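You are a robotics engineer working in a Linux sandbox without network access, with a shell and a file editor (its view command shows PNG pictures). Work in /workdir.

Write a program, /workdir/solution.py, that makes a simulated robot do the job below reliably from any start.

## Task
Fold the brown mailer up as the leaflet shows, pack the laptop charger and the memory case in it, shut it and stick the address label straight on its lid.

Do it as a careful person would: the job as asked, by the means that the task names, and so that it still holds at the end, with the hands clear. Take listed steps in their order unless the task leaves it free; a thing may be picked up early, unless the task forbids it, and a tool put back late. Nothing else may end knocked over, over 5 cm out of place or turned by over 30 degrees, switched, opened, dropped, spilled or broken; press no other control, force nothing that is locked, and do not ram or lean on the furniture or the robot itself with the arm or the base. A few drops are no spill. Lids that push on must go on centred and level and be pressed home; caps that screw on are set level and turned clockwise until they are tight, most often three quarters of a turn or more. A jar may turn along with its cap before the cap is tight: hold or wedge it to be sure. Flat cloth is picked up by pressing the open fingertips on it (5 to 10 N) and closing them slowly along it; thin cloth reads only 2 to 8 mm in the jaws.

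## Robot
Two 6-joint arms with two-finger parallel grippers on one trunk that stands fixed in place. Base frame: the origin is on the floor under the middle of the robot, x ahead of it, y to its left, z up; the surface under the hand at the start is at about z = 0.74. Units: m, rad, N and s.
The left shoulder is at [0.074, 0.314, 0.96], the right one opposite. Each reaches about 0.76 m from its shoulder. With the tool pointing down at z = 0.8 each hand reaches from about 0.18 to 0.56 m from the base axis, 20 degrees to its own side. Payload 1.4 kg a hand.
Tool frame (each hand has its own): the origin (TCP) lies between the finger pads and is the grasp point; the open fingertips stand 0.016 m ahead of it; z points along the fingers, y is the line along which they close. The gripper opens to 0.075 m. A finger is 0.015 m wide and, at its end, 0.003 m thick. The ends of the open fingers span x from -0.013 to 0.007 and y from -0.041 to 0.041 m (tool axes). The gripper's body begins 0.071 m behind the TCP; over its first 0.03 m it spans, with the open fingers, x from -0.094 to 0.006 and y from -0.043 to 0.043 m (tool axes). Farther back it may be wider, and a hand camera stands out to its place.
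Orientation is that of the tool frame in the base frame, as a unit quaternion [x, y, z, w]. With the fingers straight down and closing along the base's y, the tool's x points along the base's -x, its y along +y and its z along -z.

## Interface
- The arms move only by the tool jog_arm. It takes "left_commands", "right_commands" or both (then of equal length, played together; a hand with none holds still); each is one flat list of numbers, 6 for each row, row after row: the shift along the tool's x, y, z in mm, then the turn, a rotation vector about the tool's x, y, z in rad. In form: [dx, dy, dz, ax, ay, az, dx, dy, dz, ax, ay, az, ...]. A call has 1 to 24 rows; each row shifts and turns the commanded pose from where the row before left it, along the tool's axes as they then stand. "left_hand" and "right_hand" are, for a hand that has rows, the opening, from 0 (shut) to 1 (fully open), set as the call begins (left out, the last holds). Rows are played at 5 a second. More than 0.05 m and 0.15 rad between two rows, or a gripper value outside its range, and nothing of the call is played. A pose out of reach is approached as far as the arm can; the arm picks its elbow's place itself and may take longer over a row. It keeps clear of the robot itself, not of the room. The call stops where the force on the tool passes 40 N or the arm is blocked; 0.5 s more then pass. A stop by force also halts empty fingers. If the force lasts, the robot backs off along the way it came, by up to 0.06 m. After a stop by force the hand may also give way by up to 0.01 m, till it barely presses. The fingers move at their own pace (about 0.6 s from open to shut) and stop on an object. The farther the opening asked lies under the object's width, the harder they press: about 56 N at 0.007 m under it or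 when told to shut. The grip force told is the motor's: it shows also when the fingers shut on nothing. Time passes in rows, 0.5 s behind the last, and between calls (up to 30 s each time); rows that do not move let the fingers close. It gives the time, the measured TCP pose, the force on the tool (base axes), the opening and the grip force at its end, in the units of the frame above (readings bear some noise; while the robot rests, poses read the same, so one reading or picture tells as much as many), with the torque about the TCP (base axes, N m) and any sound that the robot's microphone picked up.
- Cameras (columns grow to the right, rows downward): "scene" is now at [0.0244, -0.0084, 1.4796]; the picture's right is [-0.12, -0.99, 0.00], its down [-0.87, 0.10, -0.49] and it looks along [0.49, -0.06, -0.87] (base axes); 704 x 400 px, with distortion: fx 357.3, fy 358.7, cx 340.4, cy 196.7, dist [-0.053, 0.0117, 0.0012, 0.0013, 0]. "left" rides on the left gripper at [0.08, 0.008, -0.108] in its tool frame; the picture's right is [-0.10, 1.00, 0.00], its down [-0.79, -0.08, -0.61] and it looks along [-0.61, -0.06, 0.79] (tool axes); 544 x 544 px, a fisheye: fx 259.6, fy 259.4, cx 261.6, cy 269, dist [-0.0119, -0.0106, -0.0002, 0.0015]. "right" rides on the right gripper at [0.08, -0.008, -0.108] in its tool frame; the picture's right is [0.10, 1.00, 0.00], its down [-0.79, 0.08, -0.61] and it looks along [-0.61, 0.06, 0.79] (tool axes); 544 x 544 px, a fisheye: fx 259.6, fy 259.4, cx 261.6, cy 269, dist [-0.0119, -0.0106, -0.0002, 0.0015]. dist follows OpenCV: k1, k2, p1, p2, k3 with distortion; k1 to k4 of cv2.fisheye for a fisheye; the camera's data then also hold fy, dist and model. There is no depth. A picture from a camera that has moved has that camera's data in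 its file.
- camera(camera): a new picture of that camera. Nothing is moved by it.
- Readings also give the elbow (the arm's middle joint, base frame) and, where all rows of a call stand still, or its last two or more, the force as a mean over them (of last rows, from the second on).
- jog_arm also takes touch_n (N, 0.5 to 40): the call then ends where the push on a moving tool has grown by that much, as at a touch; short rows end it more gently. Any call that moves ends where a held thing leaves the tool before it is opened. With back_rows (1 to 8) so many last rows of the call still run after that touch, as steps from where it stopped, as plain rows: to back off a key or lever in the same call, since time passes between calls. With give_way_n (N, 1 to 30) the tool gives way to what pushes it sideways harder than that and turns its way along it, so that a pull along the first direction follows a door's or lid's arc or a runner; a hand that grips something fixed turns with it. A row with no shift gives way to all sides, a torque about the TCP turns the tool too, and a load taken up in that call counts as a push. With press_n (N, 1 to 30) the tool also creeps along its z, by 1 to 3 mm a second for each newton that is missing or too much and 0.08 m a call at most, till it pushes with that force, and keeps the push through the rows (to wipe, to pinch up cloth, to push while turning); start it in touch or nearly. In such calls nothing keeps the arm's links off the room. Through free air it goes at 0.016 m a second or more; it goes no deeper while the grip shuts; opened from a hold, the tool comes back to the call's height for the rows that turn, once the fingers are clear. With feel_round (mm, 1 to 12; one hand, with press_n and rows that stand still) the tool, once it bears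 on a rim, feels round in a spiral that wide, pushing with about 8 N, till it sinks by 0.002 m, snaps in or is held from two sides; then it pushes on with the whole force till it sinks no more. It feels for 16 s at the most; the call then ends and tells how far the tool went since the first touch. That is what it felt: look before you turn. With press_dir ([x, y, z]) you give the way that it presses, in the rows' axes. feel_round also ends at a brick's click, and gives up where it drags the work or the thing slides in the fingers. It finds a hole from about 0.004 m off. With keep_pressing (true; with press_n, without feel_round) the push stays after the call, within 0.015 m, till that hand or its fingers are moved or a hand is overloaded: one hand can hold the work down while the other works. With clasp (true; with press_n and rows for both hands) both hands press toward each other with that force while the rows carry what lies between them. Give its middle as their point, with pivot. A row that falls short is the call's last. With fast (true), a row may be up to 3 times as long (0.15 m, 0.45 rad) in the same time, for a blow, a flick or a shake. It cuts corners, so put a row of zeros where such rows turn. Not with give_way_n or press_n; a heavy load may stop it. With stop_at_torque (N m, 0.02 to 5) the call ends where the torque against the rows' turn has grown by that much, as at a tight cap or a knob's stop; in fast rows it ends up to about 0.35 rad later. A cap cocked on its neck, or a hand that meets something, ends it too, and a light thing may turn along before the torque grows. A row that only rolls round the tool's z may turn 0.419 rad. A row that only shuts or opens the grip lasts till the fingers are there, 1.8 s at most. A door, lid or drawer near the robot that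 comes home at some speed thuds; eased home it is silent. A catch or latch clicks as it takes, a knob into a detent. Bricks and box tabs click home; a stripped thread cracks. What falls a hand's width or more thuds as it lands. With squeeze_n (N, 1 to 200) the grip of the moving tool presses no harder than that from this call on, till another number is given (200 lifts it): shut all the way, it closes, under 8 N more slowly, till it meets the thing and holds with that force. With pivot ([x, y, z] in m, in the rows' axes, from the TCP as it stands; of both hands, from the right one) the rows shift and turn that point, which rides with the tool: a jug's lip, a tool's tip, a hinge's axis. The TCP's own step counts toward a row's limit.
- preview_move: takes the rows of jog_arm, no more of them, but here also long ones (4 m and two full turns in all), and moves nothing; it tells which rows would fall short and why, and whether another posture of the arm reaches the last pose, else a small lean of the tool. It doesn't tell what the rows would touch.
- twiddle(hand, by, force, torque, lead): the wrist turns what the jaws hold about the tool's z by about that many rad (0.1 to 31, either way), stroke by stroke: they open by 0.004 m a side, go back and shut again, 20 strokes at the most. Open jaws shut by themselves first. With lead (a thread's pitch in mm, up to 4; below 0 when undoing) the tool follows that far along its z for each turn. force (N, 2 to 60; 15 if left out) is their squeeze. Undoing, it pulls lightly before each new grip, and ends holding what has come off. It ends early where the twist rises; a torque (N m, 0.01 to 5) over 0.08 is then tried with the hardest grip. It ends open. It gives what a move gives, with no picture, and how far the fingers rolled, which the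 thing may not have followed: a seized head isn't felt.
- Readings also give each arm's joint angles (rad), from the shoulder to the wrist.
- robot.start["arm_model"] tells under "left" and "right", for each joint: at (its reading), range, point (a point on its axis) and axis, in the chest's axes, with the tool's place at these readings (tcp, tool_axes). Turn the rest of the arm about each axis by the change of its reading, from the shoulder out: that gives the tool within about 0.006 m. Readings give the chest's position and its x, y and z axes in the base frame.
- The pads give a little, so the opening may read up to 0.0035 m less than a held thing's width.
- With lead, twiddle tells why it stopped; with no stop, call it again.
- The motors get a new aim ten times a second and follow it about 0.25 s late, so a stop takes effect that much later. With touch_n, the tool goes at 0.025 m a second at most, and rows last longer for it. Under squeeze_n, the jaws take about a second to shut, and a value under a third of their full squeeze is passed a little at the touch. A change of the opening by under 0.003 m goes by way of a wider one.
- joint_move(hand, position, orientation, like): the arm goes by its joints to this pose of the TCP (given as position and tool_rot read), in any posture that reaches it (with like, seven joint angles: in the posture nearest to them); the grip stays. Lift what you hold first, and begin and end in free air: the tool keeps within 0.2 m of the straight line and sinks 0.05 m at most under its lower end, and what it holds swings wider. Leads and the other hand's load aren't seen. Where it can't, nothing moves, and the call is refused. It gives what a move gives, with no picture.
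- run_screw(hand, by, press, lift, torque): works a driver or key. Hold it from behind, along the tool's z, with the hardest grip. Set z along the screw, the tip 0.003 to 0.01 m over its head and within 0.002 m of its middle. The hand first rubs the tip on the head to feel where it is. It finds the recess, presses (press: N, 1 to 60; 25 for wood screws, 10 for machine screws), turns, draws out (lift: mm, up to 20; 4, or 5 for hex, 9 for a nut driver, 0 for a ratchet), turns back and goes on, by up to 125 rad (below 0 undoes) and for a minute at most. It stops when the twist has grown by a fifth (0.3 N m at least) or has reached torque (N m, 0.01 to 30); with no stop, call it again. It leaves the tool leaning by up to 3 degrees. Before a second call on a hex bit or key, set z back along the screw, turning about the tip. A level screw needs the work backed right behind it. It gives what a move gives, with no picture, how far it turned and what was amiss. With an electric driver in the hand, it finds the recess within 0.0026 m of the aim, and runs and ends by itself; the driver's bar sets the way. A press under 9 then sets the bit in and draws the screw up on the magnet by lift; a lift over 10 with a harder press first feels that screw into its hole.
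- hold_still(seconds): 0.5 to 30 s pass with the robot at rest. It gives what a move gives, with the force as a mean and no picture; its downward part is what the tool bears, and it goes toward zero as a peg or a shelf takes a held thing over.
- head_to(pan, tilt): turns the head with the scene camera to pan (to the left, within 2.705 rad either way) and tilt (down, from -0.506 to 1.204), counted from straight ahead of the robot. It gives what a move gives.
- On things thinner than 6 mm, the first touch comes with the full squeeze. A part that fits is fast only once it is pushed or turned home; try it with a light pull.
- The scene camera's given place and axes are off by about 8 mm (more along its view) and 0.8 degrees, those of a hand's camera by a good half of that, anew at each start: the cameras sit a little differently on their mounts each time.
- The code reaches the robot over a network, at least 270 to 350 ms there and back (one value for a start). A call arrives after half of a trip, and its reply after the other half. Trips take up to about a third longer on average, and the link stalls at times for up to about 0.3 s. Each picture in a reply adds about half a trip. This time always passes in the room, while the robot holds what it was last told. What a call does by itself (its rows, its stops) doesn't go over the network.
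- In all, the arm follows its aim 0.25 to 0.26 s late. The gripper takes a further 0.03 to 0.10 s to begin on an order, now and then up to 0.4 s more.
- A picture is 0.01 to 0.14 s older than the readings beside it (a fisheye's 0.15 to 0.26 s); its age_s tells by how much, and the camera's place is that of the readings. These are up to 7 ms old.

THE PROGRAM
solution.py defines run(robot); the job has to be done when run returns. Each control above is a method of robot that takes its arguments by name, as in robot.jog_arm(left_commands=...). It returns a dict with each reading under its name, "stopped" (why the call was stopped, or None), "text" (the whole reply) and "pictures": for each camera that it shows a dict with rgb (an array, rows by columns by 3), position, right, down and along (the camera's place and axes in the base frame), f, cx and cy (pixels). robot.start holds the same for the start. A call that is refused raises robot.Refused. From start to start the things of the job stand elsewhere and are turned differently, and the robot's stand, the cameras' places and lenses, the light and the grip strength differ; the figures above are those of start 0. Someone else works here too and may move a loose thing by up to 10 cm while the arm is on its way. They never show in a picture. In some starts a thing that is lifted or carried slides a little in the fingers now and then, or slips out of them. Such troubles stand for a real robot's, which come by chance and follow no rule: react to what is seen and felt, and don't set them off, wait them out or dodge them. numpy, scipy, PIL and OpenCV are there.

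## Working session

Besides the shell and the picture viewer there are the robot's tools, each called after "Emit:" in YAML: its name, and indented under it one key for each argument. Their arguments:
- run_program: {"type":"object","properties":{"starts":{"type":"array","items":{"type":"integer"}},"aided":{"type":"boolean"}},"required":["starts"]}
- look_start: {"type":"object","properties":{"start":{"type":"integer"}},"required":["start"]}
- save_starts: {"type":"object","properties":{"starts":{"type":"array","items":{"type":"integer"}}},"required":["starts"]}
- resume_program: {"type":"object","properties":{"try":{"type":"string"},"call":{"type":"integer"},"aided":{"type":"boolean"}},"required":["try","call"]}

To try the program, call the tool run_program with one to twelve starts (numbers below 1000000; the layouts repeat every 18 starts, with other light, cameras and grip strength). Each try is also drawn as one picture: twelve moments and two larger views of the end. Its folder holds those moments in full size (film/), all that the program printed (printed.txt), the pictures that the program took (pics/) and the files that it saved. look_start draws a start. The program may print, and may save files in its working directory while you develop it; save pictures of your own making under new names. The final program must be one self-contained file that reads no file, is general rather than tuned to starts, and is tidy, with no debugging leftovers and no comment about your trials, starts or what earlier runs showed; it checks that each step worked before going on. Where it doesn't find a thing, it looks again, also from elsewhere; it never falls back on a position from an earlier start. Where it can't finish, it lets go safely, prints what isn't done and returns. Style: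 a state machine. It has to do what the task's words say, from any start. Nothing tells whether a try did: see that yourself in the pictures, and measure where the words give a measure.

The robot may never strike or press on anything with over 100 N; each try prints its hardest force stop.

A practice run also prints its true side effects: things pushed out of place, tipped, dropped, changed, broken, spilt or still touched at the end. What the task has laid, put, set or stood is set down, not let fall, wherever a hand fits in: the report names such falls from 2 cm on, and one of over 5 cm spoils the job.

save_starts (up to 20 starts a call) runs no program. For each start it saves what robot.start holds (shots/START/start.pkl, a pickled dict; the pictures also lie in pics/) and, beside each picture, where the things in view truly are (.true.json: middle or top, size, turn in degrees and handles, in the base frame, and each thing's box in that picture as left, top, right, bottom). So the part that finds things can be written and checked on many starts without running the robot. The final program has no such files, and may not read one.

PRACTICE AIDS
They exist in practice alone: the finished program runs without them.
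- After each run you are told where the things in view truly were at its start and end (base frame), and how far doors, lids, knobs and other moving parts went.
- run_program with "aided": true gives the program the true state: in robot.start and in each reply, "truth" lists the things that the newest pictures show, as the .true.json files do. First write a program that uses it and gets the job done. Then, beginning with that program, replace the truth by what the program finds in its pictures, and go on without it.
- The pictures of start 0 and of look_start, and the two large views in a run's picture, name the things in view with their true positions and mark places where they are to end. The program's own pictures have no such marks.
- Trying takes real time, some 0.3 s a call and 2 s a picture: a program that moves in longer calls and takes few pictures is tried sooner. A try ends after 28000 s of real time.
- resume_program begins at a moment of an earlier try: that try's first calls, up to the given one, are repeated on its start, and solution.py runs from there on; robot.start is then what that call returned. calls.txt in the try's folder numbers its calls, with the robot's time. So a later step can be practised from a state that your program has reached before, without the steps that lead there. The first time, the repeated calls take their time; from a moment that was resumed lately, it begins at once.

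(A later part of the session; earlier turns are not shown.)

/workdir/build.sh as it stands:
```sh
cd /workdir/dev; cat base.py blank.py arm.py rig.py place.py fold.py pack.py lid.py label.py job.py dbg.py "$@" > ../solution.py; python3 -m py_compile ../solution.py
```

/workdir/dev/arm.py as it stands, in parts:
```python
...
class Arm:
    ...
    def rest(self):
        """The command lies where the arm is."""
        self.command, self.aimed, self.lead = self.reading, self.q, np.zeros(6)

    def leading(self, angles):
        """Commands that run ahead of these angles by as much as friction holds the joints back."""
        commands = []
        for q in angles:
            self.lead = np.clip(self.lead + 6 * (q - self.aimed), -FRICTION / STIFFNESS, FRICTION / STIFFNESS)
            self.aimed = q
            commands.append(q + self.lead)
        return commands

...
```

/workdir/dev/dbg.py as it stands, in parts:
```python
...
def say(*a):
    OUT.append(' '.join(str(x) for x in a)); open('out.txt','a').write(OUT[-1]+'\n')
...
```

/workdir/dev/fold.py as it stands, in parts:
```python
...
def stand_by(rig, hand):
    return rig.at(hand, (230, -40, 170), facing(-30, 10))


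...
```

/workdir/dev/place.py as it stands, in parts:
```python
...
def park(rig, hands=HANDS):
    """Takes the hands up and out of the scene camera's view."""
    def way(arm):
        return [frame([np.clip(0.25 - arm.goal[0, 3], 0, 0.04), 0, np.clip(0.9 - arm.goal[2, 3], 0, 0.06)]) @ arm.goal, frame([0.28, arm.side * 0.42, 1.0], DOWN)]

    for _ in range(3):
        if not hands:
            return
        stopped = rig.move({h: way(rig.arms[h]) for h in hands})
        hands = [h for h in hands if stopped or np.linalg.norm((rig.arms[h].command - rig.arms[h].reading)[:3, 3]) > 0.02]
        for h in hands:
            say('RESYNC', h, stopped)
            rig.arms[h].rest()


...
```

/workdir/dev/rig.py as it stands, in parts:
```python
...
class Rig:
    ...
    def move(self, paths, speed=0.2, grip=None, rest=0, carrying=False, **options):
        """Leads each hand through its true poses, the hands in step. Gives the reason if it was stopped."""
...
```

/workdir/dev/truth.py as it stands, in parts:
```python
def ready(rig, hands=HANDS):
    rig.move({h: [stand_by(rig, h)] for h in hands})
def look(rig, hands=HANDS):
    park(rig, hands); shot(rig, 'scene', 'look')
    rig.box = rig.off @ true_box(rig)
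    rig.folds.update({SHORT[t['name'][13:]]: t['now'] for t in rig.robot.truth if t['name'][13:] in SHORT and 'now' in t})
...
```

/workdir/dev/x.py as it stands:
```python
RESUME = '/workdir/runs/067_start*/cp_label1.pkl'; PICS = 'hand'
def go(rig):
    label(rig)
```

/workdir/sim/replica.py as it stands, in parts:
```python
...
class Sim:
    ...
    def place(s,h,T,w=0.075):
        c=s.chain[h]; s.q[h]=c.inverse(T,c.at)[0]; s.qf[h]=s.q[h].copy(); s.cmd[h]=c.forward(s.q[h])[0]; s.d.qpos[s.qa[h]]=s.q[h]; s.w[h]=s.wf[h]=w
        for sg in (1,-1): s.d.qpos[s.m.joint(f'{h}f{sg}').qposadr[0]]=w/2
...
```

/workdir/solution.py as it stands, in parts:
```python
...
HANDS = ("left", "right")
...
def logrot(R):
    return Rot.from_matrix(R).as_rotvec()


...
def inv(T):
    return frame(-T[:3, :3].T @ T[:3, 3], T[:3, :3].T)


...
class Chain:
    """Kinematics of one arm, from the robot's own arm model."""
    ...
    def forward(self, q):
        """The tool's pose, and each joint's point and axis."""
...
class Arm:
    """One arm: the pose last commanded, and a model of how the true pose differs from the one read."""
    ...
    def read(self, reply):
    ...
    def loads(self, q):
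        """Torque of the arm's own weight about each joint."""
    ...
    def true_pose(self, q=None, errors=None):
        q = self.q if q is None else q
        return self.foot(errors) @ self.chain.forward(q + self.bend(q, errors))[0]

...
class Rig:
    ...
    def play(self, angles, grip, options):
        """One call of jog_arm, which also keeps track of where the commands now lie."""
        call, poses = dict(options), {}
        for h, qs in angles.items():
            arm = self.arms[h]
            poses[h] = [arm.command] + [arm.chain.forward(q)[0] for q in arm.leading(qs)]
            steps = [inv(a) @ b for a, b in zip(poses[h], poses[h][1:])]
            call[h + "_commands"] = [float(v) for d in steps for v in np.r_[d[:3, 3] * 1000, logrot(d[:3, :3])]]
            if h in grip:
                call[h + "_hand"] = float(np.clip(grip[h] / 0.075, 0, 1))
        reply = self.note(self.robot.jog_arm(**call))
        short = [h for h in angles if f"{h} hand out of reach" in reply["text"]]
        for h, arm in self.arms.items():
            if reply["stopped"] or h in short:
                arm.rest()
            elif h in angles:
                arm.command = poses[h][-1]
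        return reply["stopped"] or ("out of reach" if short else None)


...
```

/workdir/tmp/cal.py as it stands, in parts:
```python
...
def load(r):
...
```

View /workdir/tmp/a.png

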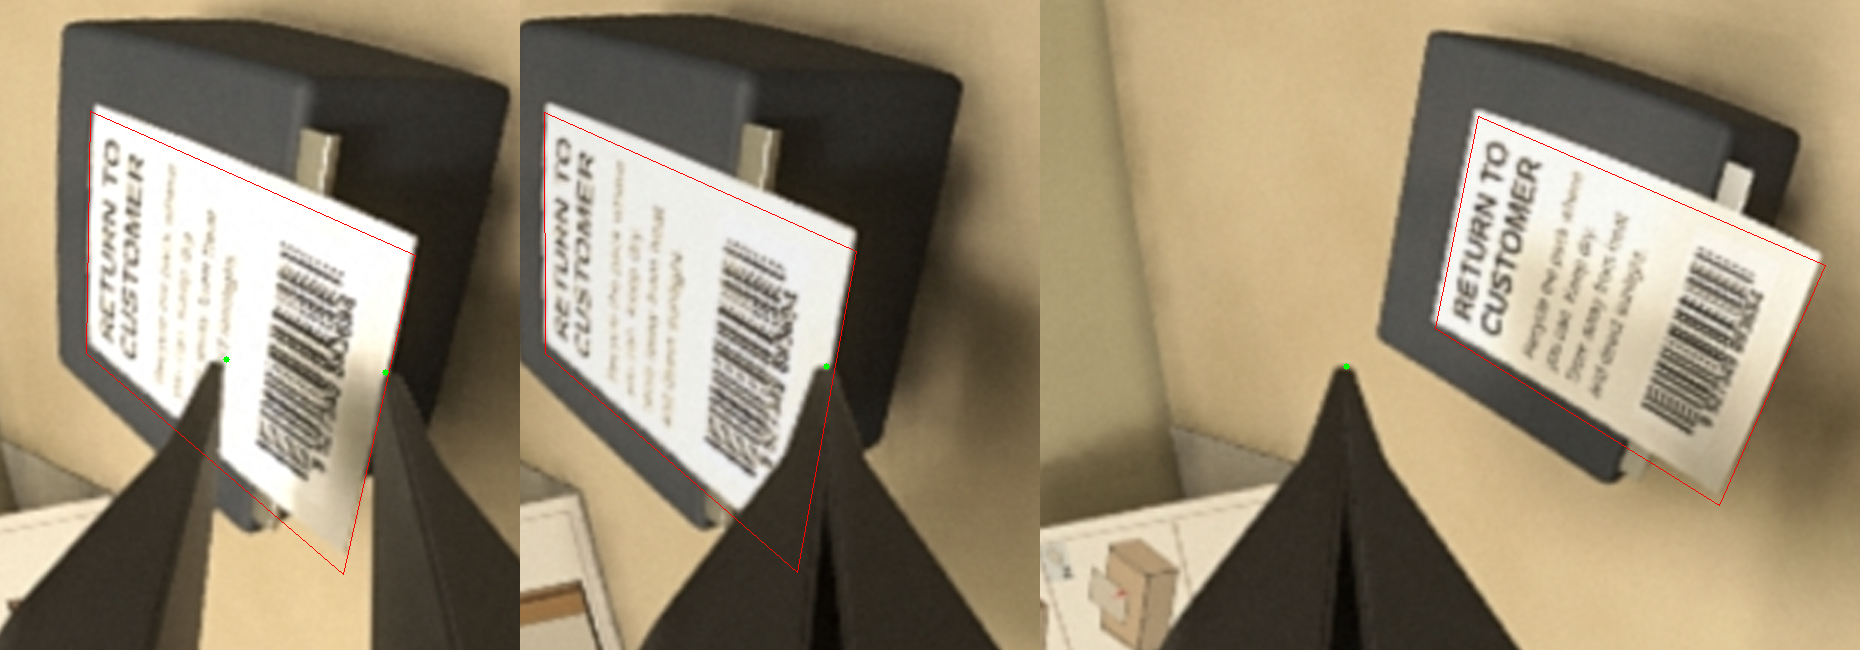

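```bash
cd /workdir; cat > tmp/l2.py <<'E'
import sys,pickle,glob; sys.path.insert(0,'/workdir')
from solution import *
np.set_printoptions(precision=2,suppress=True)
for f in sorted(glob.glob('runs/067_start*/log.pkl'))+['runs/068_start9/log.pkl']:
    d=pickle.load(open(f,'rb'))
    if 'defl' not in d: continue
    st=d['state']
    for h in HANDS:
        a=Arm.__new__(Arm); a.__dict__.update(st['arms'][h]); a.chain=Chain.__new__(Chain); a.chain.__dict__.update(st['chains'][h])
        R=[r for r in d['defl'] if r['h']==h and np.linalg.norm(r['F'])<4 and a.chain.forward(r['q'])[0][2,3]>0.80]
        E=np.array([r['q']-r['path'][-1] for r in R])*1000; L=np.array([a.loads(r['q']) for r in R]); ld=np.array([r['lead'] for r in R])*1000
        ok=np.abs(E).max(1)<60
        P=np.array([(a.chain.forward(r['q'])[0]-a.chain.forward(r['path'][-1])[0])[:3,3]*1000 for r in R])[ok]
        o=''
        for j in range(6):
            X=np.c_[np.ones(len(L)),L[:,j],ld[:,j]][ok]; c=np.linalg.lstsq(X,E[ok,j],rcond=None)[0]
            o+=f" |{c[0]:5.1f}{c[1]:5.1f}{c[2]:5.1f} s{np.std(E[ok,j]):.1f}>{np.std(E[ok,j]-X@c):.1f}"
        print(f[5:16],h[0],ok.sum(),o, P.mean(0), P.std(0))
E
python3 tmp/l2.py
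```

```text
067_start0/ l 69  | -2.5  0.0  0.4 s4.3>4.3 |  7.2 -0.6  0.3 s6.4>6.2 |-17.4  3.9 -0.2 s6.1>5.9 |  0.8  2.3 -0.1 s5.4>5.3 | -2.8 17.2  0.6 s9.0>8.6 | -0.75195.4  0.4 s4.4>4.1 [-0.75  0.78 -1.16] [1.53 1.09 1.87]
067_start0/ r 47  |  2.0  0.0 -0.1 s8.7>8.7 | -5.1  0.7 -0.0 s6.7>6.6 |-18.5  3.7  0.2 s8.3>8.2 | -0.1 18.7 -0.4 s16.8>15.1 |  6.1 88.3  1.6 s16.6>13.9 |  1.8-57053.0 -0.4 s10.5>8.1 [-1.01 -1.11 -0.65] [1.74 2.   2.92]
067_start10 l 105  | -2.2  0.0 -0.2 s4.9>4.9 | -3.6  0.3  0.1 s7.9>7.9 |  4.2 -0.5  0.1 s6.4>6.4 |  1.4  5.3 -0.2 s7.7>7.5 | -0.0  0.3 -0.0 s9.4>9.4 | -0.7-7317.4  0.2 s5.5>5.5 [-0.85  0.76  0.09] [1.47 1.66 2.09]
067_start10 r 111  | -0.3  0.0  0.0 s5.4>5.4 |  2.8 -0.3 -0.3 s8.1>8.1 |  7.7 -1.7  0.1 s7.1>7.0 |  1.4  1.4  0.2 s11.9>11.9 | -0.7  7.0 -0.3 s12.7>12.7 |  4.5-17801.5  0.2 s7.9>7.6 [-0.35 -0.1   0.  ] [2.63 2.4  3.14]
067_start12 l 27  | -1.8  0.0  1.0 s4.0>3.3 |  5.2 -0.6 -0.0 s4.5>4.2 |-11.1  2.3 -0.4 s6.5>6.4 |  0.1 -2.2 -0.2 s4.5>4.4 |  0.3-10.9  0.4 s4.7>4.3 |  0.1-16302.6  0.6 s5.4>5.1 [-0.41  0.95 -0.28] [1.13 2.01 0.98]
067_start12 r 26  |  0.0  0.0  0.1 s2.5>2.5 | -4.6  1.0  0.1 s3.6>3.3 |-67.1 14.9  1.8 s7.6>6.8 | -1.8  0.3 -0.7 s5.0>4.9 |  1.1 -2.5  0.4 s3.5>3.2 |  2.217382.9  0.3 s4.2>4.0 [ 0.33 -0.25 -1.23] [0.8  0.99 0.97]
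067_start13 l 65  |  1.8  0.0  0.4 s7.5>7.5 |-15.9  1.8 -0.1 s11.0>10.3 |  1.5 -0.1  0.1 s9.4>9.4 |  2.1 -5.3  0.3 s14.0>13.8 |  5.6 19.2  0.5 s11.1>10.8 |  2.116920.1  0.5 s7.4>7.1 [-0.21  0.58  0.42] [2.85 1.54 2.74]
067_start13 r 47  |  3.2  0.0 -0.0 s10.1>10.1 | -4.9  1.3  0.3 s9.8>9.5 | 25.6 -6.1  0.0 s12.8>12.6 | -5.2 39.6  0.5 s19.7>14.5 |  8.9 93.6  1.3 s15.9>13.9 | -1.4-56945.2 -0.8 s11.2>9.5 [-1.09 -1.46 -1.46] [2.77 1.95 3.76]
067_start17 l 105  |  6.6  0.0 -0.5 s10.6>10.5 | 12.0 -0.5  0.1 s9.9>9.9 | 25.4 -6.0 -0.1 s9.0>8.6 |  2.6 11.5 -0.3 s14.6>14.0 |  9.8 34.8  0.8 s18.5>17.6 |  5.530369.2  0.5 s11.3>10.2 [-1.02  0.89 -2.53] [2.96 2.18 4.11]
067_start17 r 121  |  2.7  0.0  0.4 s5.4>5.3 | -0.5 -0.1  0.3 s6.3>6.2 | -9.1  1.3  0.4 s6.3>6.1 |  5.4  1.9  0.3 s13.4>13.4 | -0.0  9.8 -0.5 s14.8>14.6 | -2.4-10796.2 -0.4 s8.5>8.2 [-1.35  0.6   0.69] [2.6  2.83 2.62]
067_start5/ l 30  | -0.8  0.0  0.3 s3.8>3.7 |  1.4 -0.1  0.0 s4.6>4.6 | -3.6  1.3 -0.2 s5.9>5.8 | -3.7  2.2  0.6 s4.0>3.8 | -0.7-12.8  0.6 s3.9>3.1 |  0.8-186.0  0.2 s3.5>3.5 [-0.15  0.27 -0.86] [1.01 1.18 1.03]
067_start5/ r 24  | -3.2  0.0  0.1 s4.1>4.1 |  1.8 -0.0  0.2 s5.9>5.9 |-18.3  4.3  0.2 s6.6>6.5 | -1.6 -1.5 -0.4 s4.5>4.4 |  2.2  0.7  0.6 s4.6>4.2 | -1.4-2501.1 -0.1 s5.7>5.7 [-0.2  -1.37 -1.09] [1.78 0.8  1.27]
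067_start8/ l 34  | -1.8  0.0  0.7 s3.1>2.9 | -2.6  0.1  0.3 s3.8>3.6 | 13.7 -2.5 -0.6 s6.6>6.4 |  0.6  0.2  0.3 s5.0>4.9 |  2.1  5.8  0.3 s4.1>3.9 | -1.62905.7  0.3 s4.5>4.4 [-0.89  1.21  0.23] [1.03 1.05 0.66]
067_start8/ r 28  | -3.7  0.0  0.5 s2.3>2.2 | -5.1  0.5 -0.3 s3.5>3.0 |  2.9  0.0 -0.4 s5.5>5.4 | -2.8  3.2 -0.7 s4.2>4.0 |  1.3 -1.7 -0.1 s3.2>3.2 |  1.7-5438.3 -0.1 s3.1>3.1 [-0.34 -1.16 -0.46] [0.99 0.91 0.69]
067_start9/ l 104  |  0.5  0.0 -0.4 s5.3>5.2 |  5.1  0.3  0.7 s14.7>14.4 |  8.2 -2.8 -0.0 s8.3>8.2 |  2.4 -1.2 -0.2 s13.9>13.9 | -0.4  2.4  1.2 s9.9>9.0 | -1.7-2232.8  0.5 s6.1>5.8 [ 1.02  0.05 -1.12] [3.37 1.51 3.73]
067_start9/ r 111  |  7.7  0.0 -0.5 s11.6>11.5 |-23.0  3.7  0.7 s12.8>11.5 | 29.3 -8.3  0.5 s13.2>12.3 | 14.7 15.2 -0.3 s16.7>15.4 | 18.8 28.4  1.0 s17.9>17.3 |  6.981474.9 -0.2 s15.6>14.3 [-1.08 -1.14  0.7 ] [2.43 2.55 5.48]
068_start9/ l 7  |  5.1  0.0 -0.7 s6.6>6.4 | 42.5 -3.2  0.4 s5.3>0.7 |-260.8 48.1  0.8 s4.2>0.8 | 15.0-10.9 -0.1 s4.2>3.2 |  8.1-129.0 -0.2 s8.4>2.6 |  0.7109132.0  0.1 s4.6>0.9 [ 0.13 -0.94 -3.22] [2.09 0.45 0.62]
068_start9/ r 20  |  6.6  0.0 -1.1 s7.7>7.3 |-24.7  2.8  1.0 s12.6>10.5 | 33.3 -9.9  0.8 s12.2>9.3 | 33.9  1.8  0.2 s6.8>6.8 | 47.2171.7  2.3 s19.2>9.8 | 11.6261287.4  2.4 s15.4>8.3 [-1.95 -4.17  4.4 ] [1.55 2.67 5.78]
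```

```bash
cd /workdir; cat > tmp/l3.py <<'E'
import sys,pickle,glob; sys.path.insert(0,'/workdir')
from solution import *
import matplotlib; matplotlib.use('Agg'); import matplotlib.pyplot as plt
fig,ax=plt.subplots(6,2,figsize=(16,11))
for k,f in enumerate(['runs/067_start9/log.pkl','runs/067_start17/log.pkl','runs/067_start13/log.pkl']):
    d=pickle.load(open(f,'rb')); st=d['state']
    calls=open(f.replace('log.pkl','out.txt')).read()
    for i,h in enumerate(HANDS):
        a=Arm.__new__(Arm); a.__dict__.update(st['arms'][h]); a.chain=Chain.__new__(Chain); a.chain.__dict__.update(st['chains'][h])
        R=[r for r in d['defl'] if r['h']==h and np.linalg.norm(r['F'])<6 and a.chain.forward(r['q'])[0][2,3]>0.83]
        D=[inv(a.chain.forward(r['path'][-1])[0])@a.chain.forward(r['q'])[0] for r in R]
        n=[r['n'] for r in R]
        ax[2*k,i].plot(n,[x[:3,3]*1000 for x in D],'.-'); ax[2*k,i].set_ylim(-14,14); ax[2*k,i].set_title(f[5:17]+h,fontsize=8)
        ax[2*k+1,i].plot(n,[logrot(x[:3,:3])*57.3 for x in D],'.-'); ax[2*k+1,i].set_ylim(-4,4)
        for l in calls.split('\n'):
            if l.startswith('#') and ('stopped' in l or 'out of reach' in l): ax[2*k,i].axvline(int(l[1:].split()[0]),c='k',lw=0.5)
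plt.tight_layout(); plt.savefig('tmp/a.png',dpi=90)
E
python3 tmp/l3.py; grep -c . runs/067_start9/calls.txt; grep -iE "stop|reach" runs/067_start9/calls.txt | cut -c1-200 | head -20
```

```text
464Traceback (most recent call last):
  File "/workdir/tmp/l3.py", line 3, in <module>
    import matplotlib; matplotlib.use('Agg'); import matplotlib.pyplot as plt
    ^^^^^^^^^^^^^^^^^
ModuleNotFoundError: No module named 'matplotlib'
```

View /workdir/tmp/a.png

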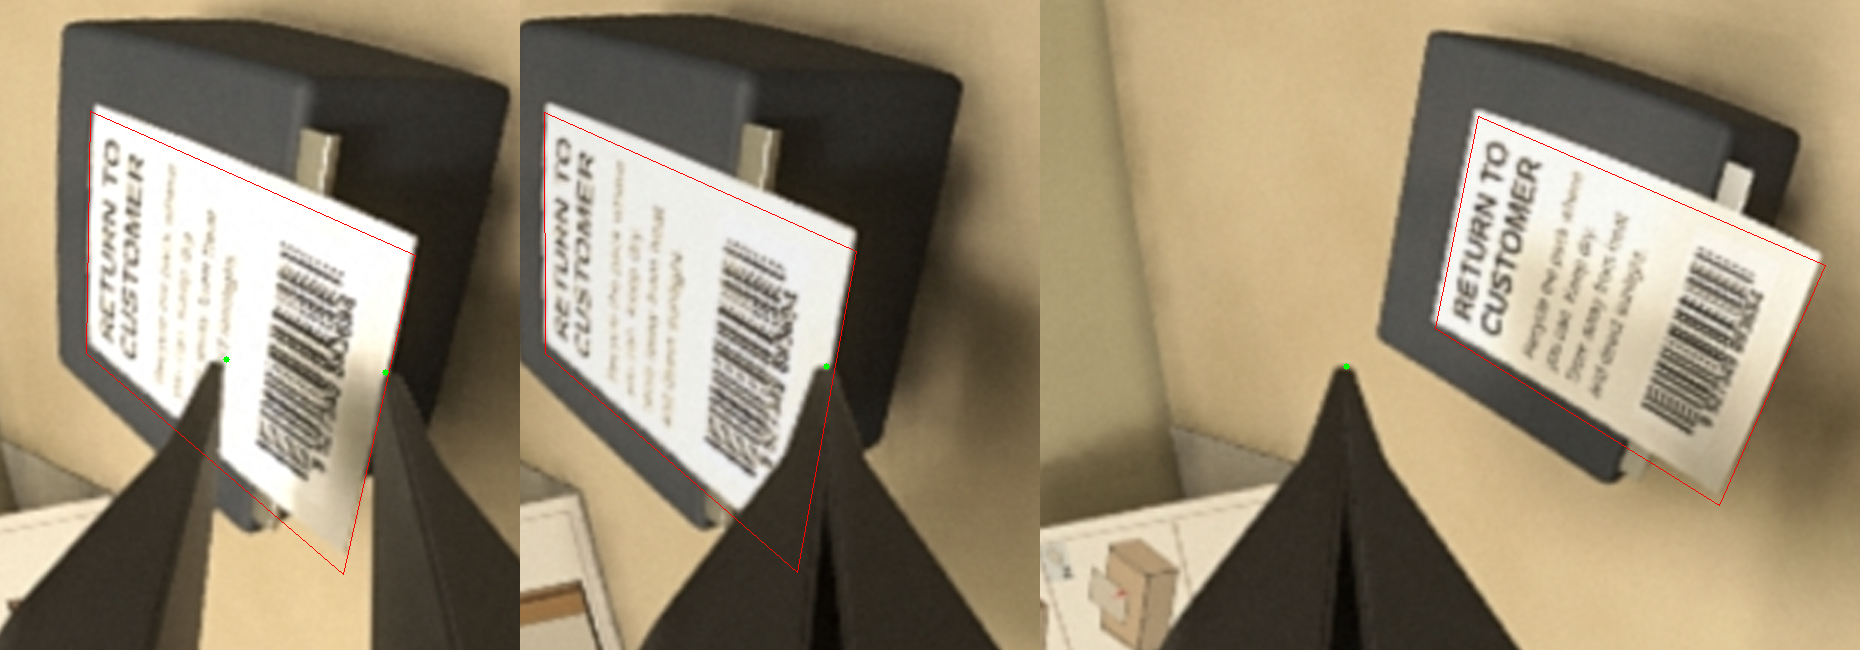

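```bash
cd /workdir; cat > tmp/l3.py <<'E'
import sys,pickle,glob; sys.path.insert(0,'/workdir')
from solution import *
for f in sys.argv[1:]:
    d=pickle.load(open(f+'/log.pkl','rb')); st=d['state']
    print(f, [int(l[1:].split()[0]) for l in open(f+'/out.txt') if l.startswith('#') and ('stopped' in l or 'out of reach' in l)])
    for i,h in enumerate(HANDS):
        a=Arm.__new__(Arm); a.__dict__.update(st['arms'][h]); a.chain=Chain.__new__(Chain); a.chain.__dict__.update(st['chains'][h])
        R=[r for r in d['defl'] if r['h']==h and np.linalg.norm(a.true_pose(r['path'][-1])[:3,3]-[0.28,a.side*0.42,1.0])<0.003]
        o=h[0]
        for r in R[::2]:
            e=a.chain.forward(r['q'])[0]@inv(a.chain.forward(r['path'][-1])[0]); p=(a.chain.forward(r['q'])[0]-a.chain.forward(r['path'][-1])[0])[:3,3]*1000
            o+=f" {r['n']}:({p[0]:.0f},{p[1]:.0f},{p[2]:.0f};{np.linalg.norm(logrot(e[:3,:3]))*57.3:.1f})"
        print(o)
E
python3 tmp/l3.py runs/067_start9 runs/067_start17 runs/067_start0; sed -n '175,180p' runs/067_start9/calls.txt | cut -c1-200
```

```text
runs/067_start9 [164]
l 43:(-1,0,-1;0.4) 54:(-0,1,1;0.5) 74:(1,1,1;0.5) 90:(1,1,-0;0.5) 106:(0,1,1;0.5) 122:(-0,1,-0;0.3) 138:(1,0,-1;0.2) 170:(0,-1,1;1.3) 193:(0,-1,1;1.5) 246:(3,0,-2;1.5) 286:(3,0,-2;1.6) 299:(4,-1,-2;1.4) 323:(3,-0,-2;1.3) 371:(4,-1,-2;1.3) 415:(5,-1,-2;1.4) 440:(4,-0,-2;1.2)
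r 1:(-1,-3,-0;0.6) 11:(-1,-1,-0;0.2) 45:(-1,-1,-1;0.4) 67:(-1,-1,-0;0.4) 88:(-1,-1,-0;0.4) 98:(-1,-1,-0;0.4) 114:(-1,-1,-2;0.4) 130:(-1,-1,-1;0.1) 155:(-0,-1,-2;0.4) 178:(-1,2,11;2.3) 213:(-0,3,10;2.2) 259:(-0,2,8;2.2) 288:(-0,3,9;2.3) 310:(-0,3,9;2.3) 354:(-0,1,9;2.1) 388:(0,1,10;2.4) 415:(0,1,9;2.3) 440:(1,2,11;2.3)
runs/067_start17 [119]
l 43:(1,1,-1;0.3) 58:(-1,0,1;0.3) 74:(-0,1,-1;0.3) 90:(-1,1,-1;0.1) 106:(-3,-1,-1;0.1) 122:(3,1,-4;0.4) 154:(3,-0,-3;0.3) 209:(4,0,-2;1.4) 232:(3,1,0;1.4) 262:(-2,-3,6;2.1) 284:(0,-1,6;2.4) 314:(-1,-2,5;2.2) 362:(1,-2,5;2.3) 409:(1,-2,5;2.3) 449:(2,-3,5;2.1)
r 43:(-0,-0,1;0.4) 58:(-0,-1,1;0.4) 74:(-0,-1,1;0.4) 90:(-1,1,-2;0.4) 106:(-0,-0,-1;0.4) 122:(-0,1,-1;0.3) 154:(-2,-1,-1;0.4) 209:(-3,-1,9;2.0) 232:(-1,1,8;2.5) 262:(1,0,1;0.4) 284:(1,-0,1;0.4) 328:(1,-1,2;0.5) 362:(1,0,1;0.5) 389:(-1,0,2;0.3) 429:(1,1,1;0.6)
runs/067_start0 []
l 1:(-0,-0,-0;0.4) 11:(-1,1,-1;0.4) 45:(-2,-0,-0;0.1) 71:(-1,-0,-0;0.2) 81:(-1,0,-1;0.2) 97:(-1,1,-1;0.2) 113:(0,1,-1;0.4) 145:(-0,0,-0;0.2) 168:(-0,-0,-1;0.4) 198:(1,-1,0;0.3) 244:(0,3,-3;1.1) 275:(-1,3,-2;1.2) 297:(-0,3,-4;1.1)
r 43:(-0,-2,-1;0.3) 58:(0,-2,-1;0.2) 73:(0,-2,-1;0.2) 89:(-2,-0,-2;0.3) 105:(-1,-0,-1;0.3) 130:(1,-0,-1;0.2) 153:(-0,-0,-1;0.2) 178:(-0,-0,-1;0.1) 231:(-1,2,9;2.3) 273:(-1,3,8;2.2) 286:(-2,1,8;2.2)
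175 403.5 s jog_arm
176 405.1 s jog_arm
177 407.4 s jog_arm
178 411.8 s jog_arm
179 412.1 s camera
180 415.5 s jog_arm
```

```bash
cd /workdir; python3 - <<'E'
def sub(f,a,b,n=1):
    s=open(f).read(); assert s.count(a)>=1,(f,a); open(f,'w').write(s.replace(a,b) if n==0 else s.replace(a,b,n))
sub('dev/arm.py','''    def leading(self, angles):''','''    def hangs_free(self):
        """In free air the arm rests where it was aimed. If it does not, a stop has shifted the command."""
        gap = inv(self.chain.forward(self.aimed)[0]) @ self.reading
        if np.linalg.norm(gap[:3, 3]) > 0.0028 or np.linalg.norm(logrot(gap[:3, :3])) > 0.016:
            say('resync', self.hand, gap[:3, 3] * 1000)
            self.command, self.aimed = self.chain.forward(self.q + self.lead)[0], self.q

    def leading(self, angles):''')
sub('dev/place.py','''        hands = [h for h in hands if stopped or np.linalg.norm((rig.arms[h].command - rig.arms[h].reading)[:3, 3]) > 0.02]
        for h in hands:
            say('RESYNC', h, stopped)
            rig.arms[h].rest()
''','''        astray = [h for h in hands if stopped or np.linalg.norm((rig.arms[h].command - rig.arms[h].reading)[:3, 3]) > 0.02]
        for h in hands:
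            rig.arms[h].hangs_free()
        hands = astray
''')
sub('dev/place.py','''    rig.move({h: [stand_by(rig, h)] for h in hands})
''','''    rig.move({h: [stand_by(rig, h)] for h in hands})
    for h in hands:
        rig.arms[h].hangs_free()
''')
E
./build.sh truth.py x.py
```

```text
Traceback (most recent call last):
  File "<stdin>", line 20, in <module>
  File "<stdin>", line 2, in sub
AssertionError: ('dev/place.py', '    rig.move({h: [stand_by(rig, h)] for h in hands})\n')
```

Emit:
resume_program:
  try: "runs/067_start9"
  call: 416
  aided: true

```text
start 9: the program ran to its end; ended at 1088 s after 57 calls; force stops 1, the hardest at 40 N; side effects: none; picture: runs/069_start9/film.png
truly, at the start (base frame, m): brown mailer middle [0.329, -0.032, 0.741], turned -98.0 degrees; laptop charger middle [0.198, 0.213, 0.751], turned -81.0 degrees; brown mailer inside top [0.332, -0.033, 0.743], turned -98.0 degrees; memory case middle [0.336, 0.338, 0.748], turned -9.0 degrees; address label middle [0.417, -0.379, 0.815], turned -112.0 degrees; brown mailer right outer wall middle [0.31, -0.161, 0.742], turned to -0.0 degrees (shut 90.0, open 0.0); brown mailer left wall top middle [0.352, 0.131, 0.741], turned to 0.0 degrees (shut 90.0, open 0.0); brown mailer left inner wall middle [0.357, 0.165, 0.741], turned to 0.0 degrees (shut 90.0, open 0.0); brown mailer left outer wall middle [0.347, 0.097, 0.741], turned to -0.0 degrees (shut 90.0, open 0.0); brown mailer left front ear middle [0.255, 0.102, 0.742], turned to -0.0 degrees (shut 90.0, open 0.0); brown mailer right wall top middle [0.305, -0.195, 0.742], turned to 0.0 degrees (shut 90.0, open 0.0); brown mailer right front ear middle [0.22, -0.14, 0.742], turned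 to -0.0 degrees (shut 90.0, open 0.0); brown mailer right back ear middle [0.402, -0.166, 0.741], turned to 0.0 degrees (shut 90.0, open 0.0); brown mailer right inner wall middle [0.3, -0.229, 0.741], turned to 0.0 degrees (shut 90.0, open 0.0); brown mailer front wall middle [0.237, -0.019, 0.742], turned to 0.0 degrees (shut 90.0, open 0.0); brown mailer back wall middle [0.421, -0.045, 0.741], turned to 0.0 degrees (shut 90.0, open 0.0)
truly, at the end (base frame, m): address label middle [0.439, 0.028, 0.804], turned -74.0 degrees; red plug middle [0.219, 0.465, 0.745], turned -90.0 degrees; red lead middle [0.37, 0.465, 0.743]; label feeder middle [0.441, -0.388, 0.777], turned -112.0 degrees; yellow plug middle [0.218, 0.575, 0.746], turned -90.0 degrees; yellow lead middle [0.37, 0.575, 0.743]; new keyboard middle [0.36, -0.615, 0.751], turned 0.0 degrees; orange plug middle [0.22, 0.63, 0.744], turned -90.0 degrees; orange lead middle [0.37, 0.628, 0.743]; red plug middle [0.522, 0.465, 0.745], turned -90.0 degrees; brown mailer left wall top middle [0.408, 0.138, 0.805], turned to 78.8 degrees (shut 90.0, open 0.0); brown mailer left outer wall middle [0.407, 0.141, 0.773], turned to 89.7 degrees (shut 90.0, open 0.0); brown mailer left front ear middle [0.373, 0.127, 0.774], turned to 89.5 degrees (shut 90.0, open 0.0); yellow plug middle [0.522, 0.575, 0.746], turned -90.0 degrees; brown mailer left inner wall middle [0.409, 0.134, 0.775], turned to 100.4 degrees (shut 90.0, open 0.0); brown mailer left lid wing middle [0.411, 0.129, 0.779], turned to 93.4 degrees (shut 90.0, open 0.0)
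truly, parts that move: brown mailer right outer wall turns from 90 (shut) to 0 (open) degrees: -0 at the start, -0 to 89.7 on the way, 89.7 at the end; brown mailer left wall top turns from 90 (shut) to 0 (open) degrees: 0 at the start, 0 to 78.9 on the way, 78.8 at the end; brown mailer left inner wall turns from 90 (shut) to 0 (open) degrees: 0 at the start, 0 to 100.4 on the way, 100.4 at the end; brown mailer left outer wall turns from 90 (shut) to 0 (open) degrees: -0 at the start, -0 to 89.7 on the way, 89.7 at the end; brown mailer left front ear turns from 90 (shut) to 0 (open) degrees: -0 at the start, -0 to 89.5 on the way, 89.5 at the end; brown mailer right wall top turns from 90 (shut) to 0 (open) degrees: 0 at the start, 0 to 78.6 on the way, 78.4 at the end; brown mailer right front ear turns from 90 (shut) to 0 (open) degrees: -0 at the start, -0 to 89.5 on the way, 89.5 at the end; brown mailer right back ear turns from 90 (shut) to 0 (open) degrees: 0 at the start, 0 to 0 on the way, 0 at the end
```

```bash
cd /workdir; sed -E 's/ [A-Za-z]{1,3}=-?[0-9]+//g' runs/069_start9/out.txt | cut -c1-160
```

```text
resumed 416 959.8 960.2 0.005400000000000207
camera 0
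resync left [-3.8 -0.9  2.6]
resync right [ -1.3   1.5 -10.2]
#422 look
#426 at label r(364,-133,76)F(-0,-1,2)w30
#428 pinched r(366,-124,92)F(-2,1,3)w0 stopped in row 2 (right hand): the force on the tool passed 
#430 peeled r(387,-105,163)F(-0,0,-1)w0
  label [404.4 -83.1 124. ] y-112.0 t54 [ 78. 169.]
#432 above r(18,-29,135)F(1,1,0)w0
  label [ 19.4  11.7 103. ] y-77.0 t43 [ 66. 140.]
#434 touch r(18,-28,124)F(-0,1,1)w0 |419,22,-76
  label [19.4 15.8 96. ] y-77.0 t36 [ 64. 129.]
#436 laid r(17,-53,76)F(1,-2,4)w0 |418,22,-77
  label [18.2 -1.1 72. ] y-78.0 t2 [63. 81.]
#440 pinned l(-20,-12,66)F(0,0,10)w0 |418,22,-77
  label [18.2 -1.1 72. ] y-78.0 t2 [63. 81.]
#442 opened r(17,-55,69)F(0,-1,0)w8 |418,22,-77
  label [19.  -2.3 67. ] y-78.0 t2 [63. 70.]
#444 drawn r(18,-86,73)F(-1,2,-2)w8 |418,22,-77
  label [18.7 -3.3 65. ] y-78.0 t2 [63. 66.]
resync right [0.6 0.4 2.3]
#450 look |418,22,-77
  label [18.7 -3.3 64. ] y-78.0 t2 [61. 66.]
#473 look |436,47,-73
  label [19.  -2.7 64. ] y-74.0 t2 [61. 66.]
```

```bash
cd /workdir; python3 - <<'E'
s=open('dev/place.py').read().rstrip('\n')
assert s.endswith('for h in hands})')
open('dev/place.py','w').write(s+'''
    for h in hands:
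        rig.arms[h].hangs_free()
''')
E
./build.sh truth.py x.py
cat > tmp/ds.py <<'E'
import sys,pickle,glob; sys.path.insert(0,'/workdir')
from solution import *
out=[]
for f in sorted(glob.glob('runs/06[4-9]_*/log.pkl')):
    d=pickle.load(open(f,'rb')); T={}
    for e in d['log']:
        if e['cam']=='scene' and e['truth']:
            out.append(dict(run=f.split('/')[1],n=e['n'],pic=e['pic'],truth=e['truth'],q=e['q']))
pickle.dump(out,open('tmp/ds.pkl','wb'))
from collections import Counter
print(Counter(o['run'] for o in out))
o=[o for o in out if o['run']=='067_start9']
print([x['n'] for x in o]); print(o[30]['truth'][:3]); print([t['name'] for t in o[30]['truth']])
E
python3 tmp/ds.py
python3 - <<'E'
import pickle,numpy as np,cv2
D=pickle.load(open('/workdir/tmp/ds.pkl','rb'))
o=[x for x in D if x['run']=='067_start9']
sel=[o[i] for i in np.linspace(8,len(o)-3,12).astype(int)]
ims=[cv2.putText(cv2.resize(x['pic']['rgb'][70:290,200:470],None,fx=1.7,fy=1.7,interpolation=cv2.INTER_CUBIC),str(x['n']),(5,20),0,0.6,(255,0,0),2) for x in sel]
cv2.imwrite('/workdir/tmp/a.png',np.vstack([np.hstack(ims[i:i+4]) for i in (0,4,8)])[...,::-1])
E
```

```text
Counter({'067_start9': 36, '067_start10': 35, '067_start17': 33, '064_start8': 32, '064_start17': 31, '067_start13': 25, '067_start0': 24, '064_start9': 20, '064_start5': 19, '067_start8': 18, '064_start10': 17, '067_start12': 17, '064_start13': 16, '064_start12': 15, '067_start5': 15, '068_start9': 3, '069_start9': 3})
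[4, 12, 44, 46, 55, 68, 75, 89, 91, 99, 107, 115, 123, 131, 139, 156, 171, 179, 194, 214, 247, 260, 287, 289, 300, 311, 324, 341, 355, 372, 389, 399, 416, 422, 441, 464]
[{'name': 'brown mailer', 'centre': [0.355, 0.018, 0.741], 'size': [0.196, 0.123, 0.003], 'yaw': -89.0, 'tilt': 0, 'foot_top_z': [0.74, 0.743]}, {'name': 'laptop charger', 'centre': [0.369, 0.039, 0.754], 'size': [0.105, 0.044, 0.022], 'yaw': -91.0, 'tilt': 0, 'foot_top_z': [0.743, 0.765]}, {'name': 'brown mailer inside', 'top': [0.359, 0.018, 0.743], 'size': [0.152, 0.096], 'yaw': -89.0}]
['brown mailer', 'laptop charger', 'brown mailer inside', 'memory case', 'address label', 'red plug', 'red lead', 'label feeder', 'yellow plug', 'yellow lead', 'orange plug', 'orange lead', 'new keyboard', 'red plug', 'brown mailer left lid wing', 'brown mailer left wall top']Traceback (most recent call last):
  File "<stdin>", line 2, in <module>
AssertionError
```

View /workdir/tmp/a.png

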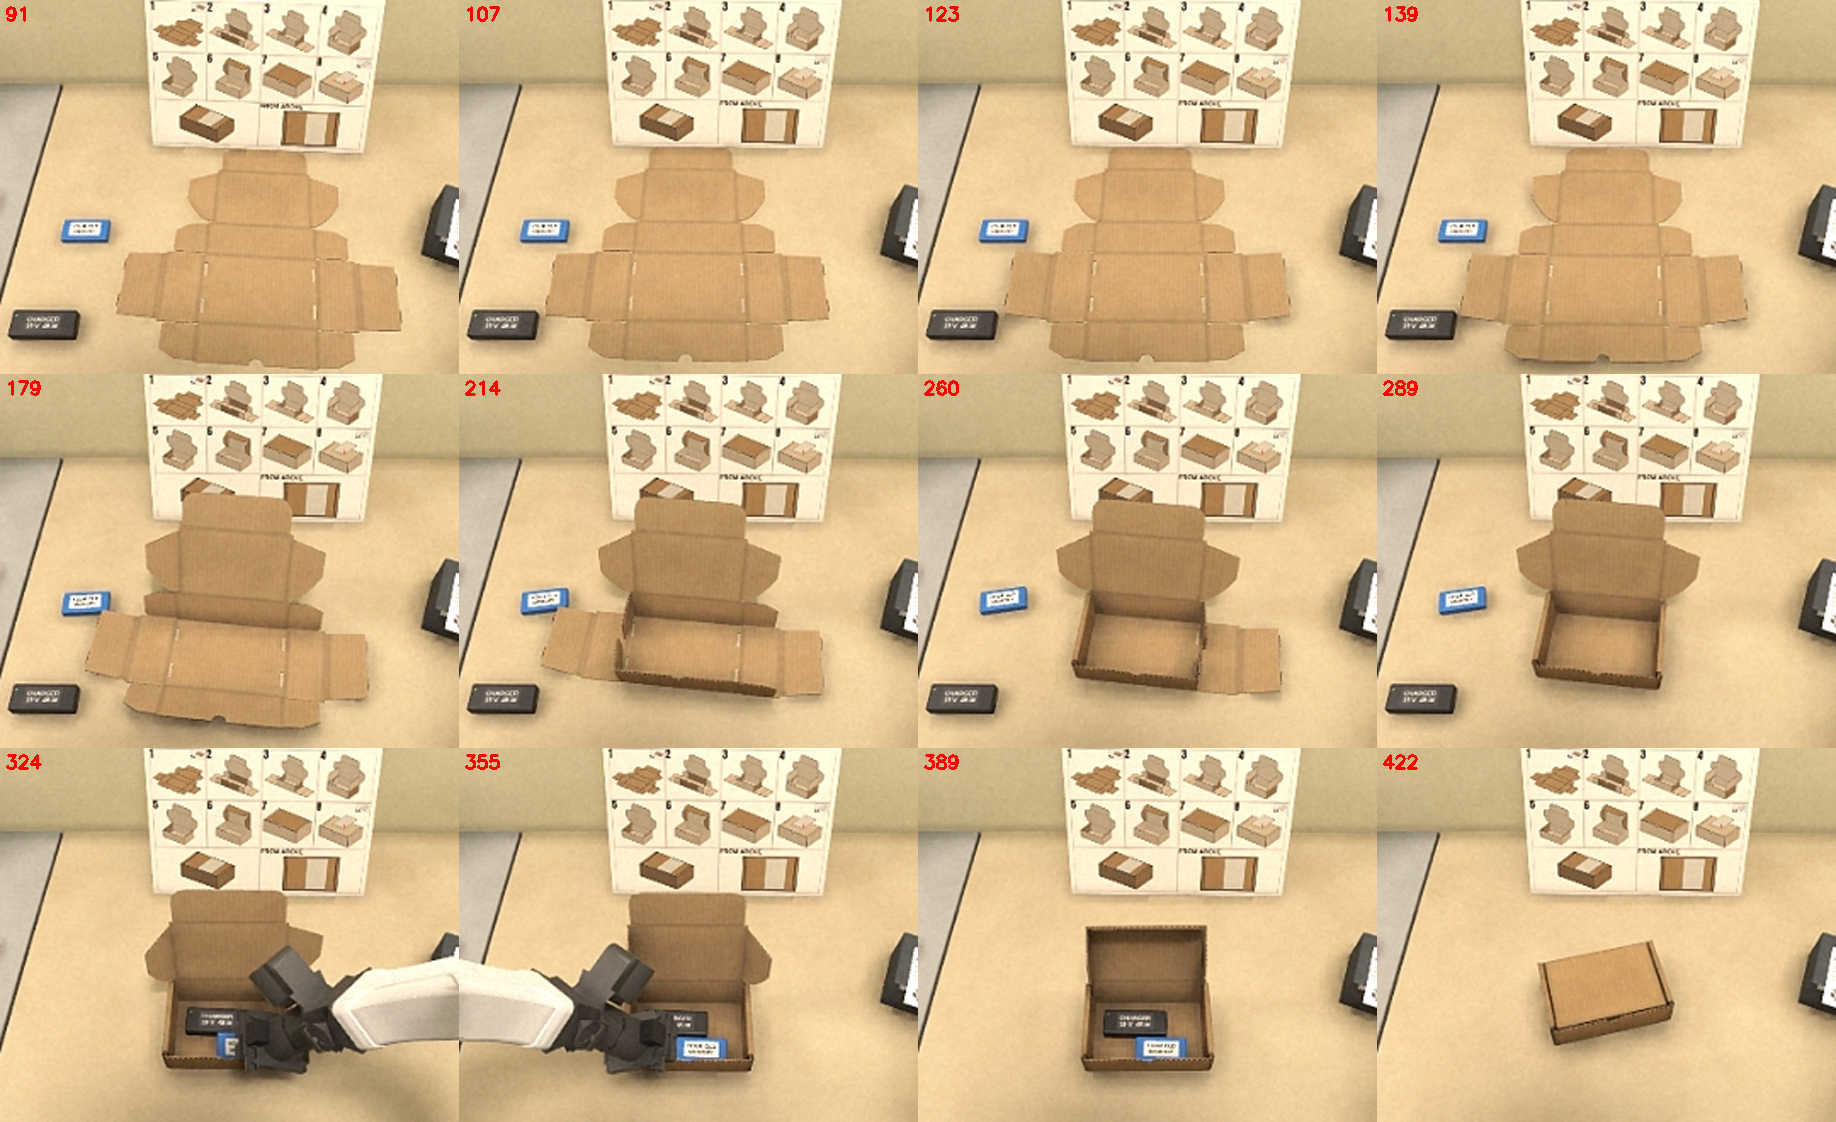

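```bash
cd /workdir; tail -5 dev/place.py; grep -n "def ready" dev/*.py; python3 - <<'E'
import pickle,numpy as np,cv2
D=pickle.load(open('/workdir/tmp/ds.pkl','rb'))
sel=[]
for run,i in (('067_start0',-7),('067_start10',18),('067_start17',-6),('067_start13',17),('064_start8',22),('067_start5',-1)):
    sel.append([x for x in D if x['run']==run][i])
A=[];B=[];C=[]
for x in sel:
    im=x['pic']['rgb'][80:290,215:425]
    L=np.log(cv2.GaussianBlur(im.astype(np.float32),(0,0),0.7)+4)
    b=L[...,0]-0.5*(L[...,1]+L[...,2]); g=L[...,0]-L[...,1]
    A.append(im); 
    for ch,O,s in ((b,B,500),(g,C,900)):
        O.append(cv2.applyColorMap(np.clip((ch-np.median(ch[-20:]))*s+90,0,255).astype(np.uint8),cv2.COLORMAP_TURBO)[...,::-1])
cv2.imwrite('/workdir/tmp/a.png',cv2.resize(np.vstack([np.hstack(A),np.hstack(B),np.hstack(C)]),None,fx=1.5,fy=1.5,interpolation=cv2.INTER_CUBIC)[...,::-1])
E
```

```text
            if share > 0.45:
                views.append((arm, arm.q, camera, information))
        rig.move({h: [frame([0.33, s * 0.28, 0.92], DOWN)]}, grip={h: 0})
    rig.box, misfit = calibrate(rig.arms, rig.box, views)
    say('cal', rig.box[:3, 3] * 1000, misfit)
dev/truth.py:3:def ready(rig, hands=HANDS):
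```

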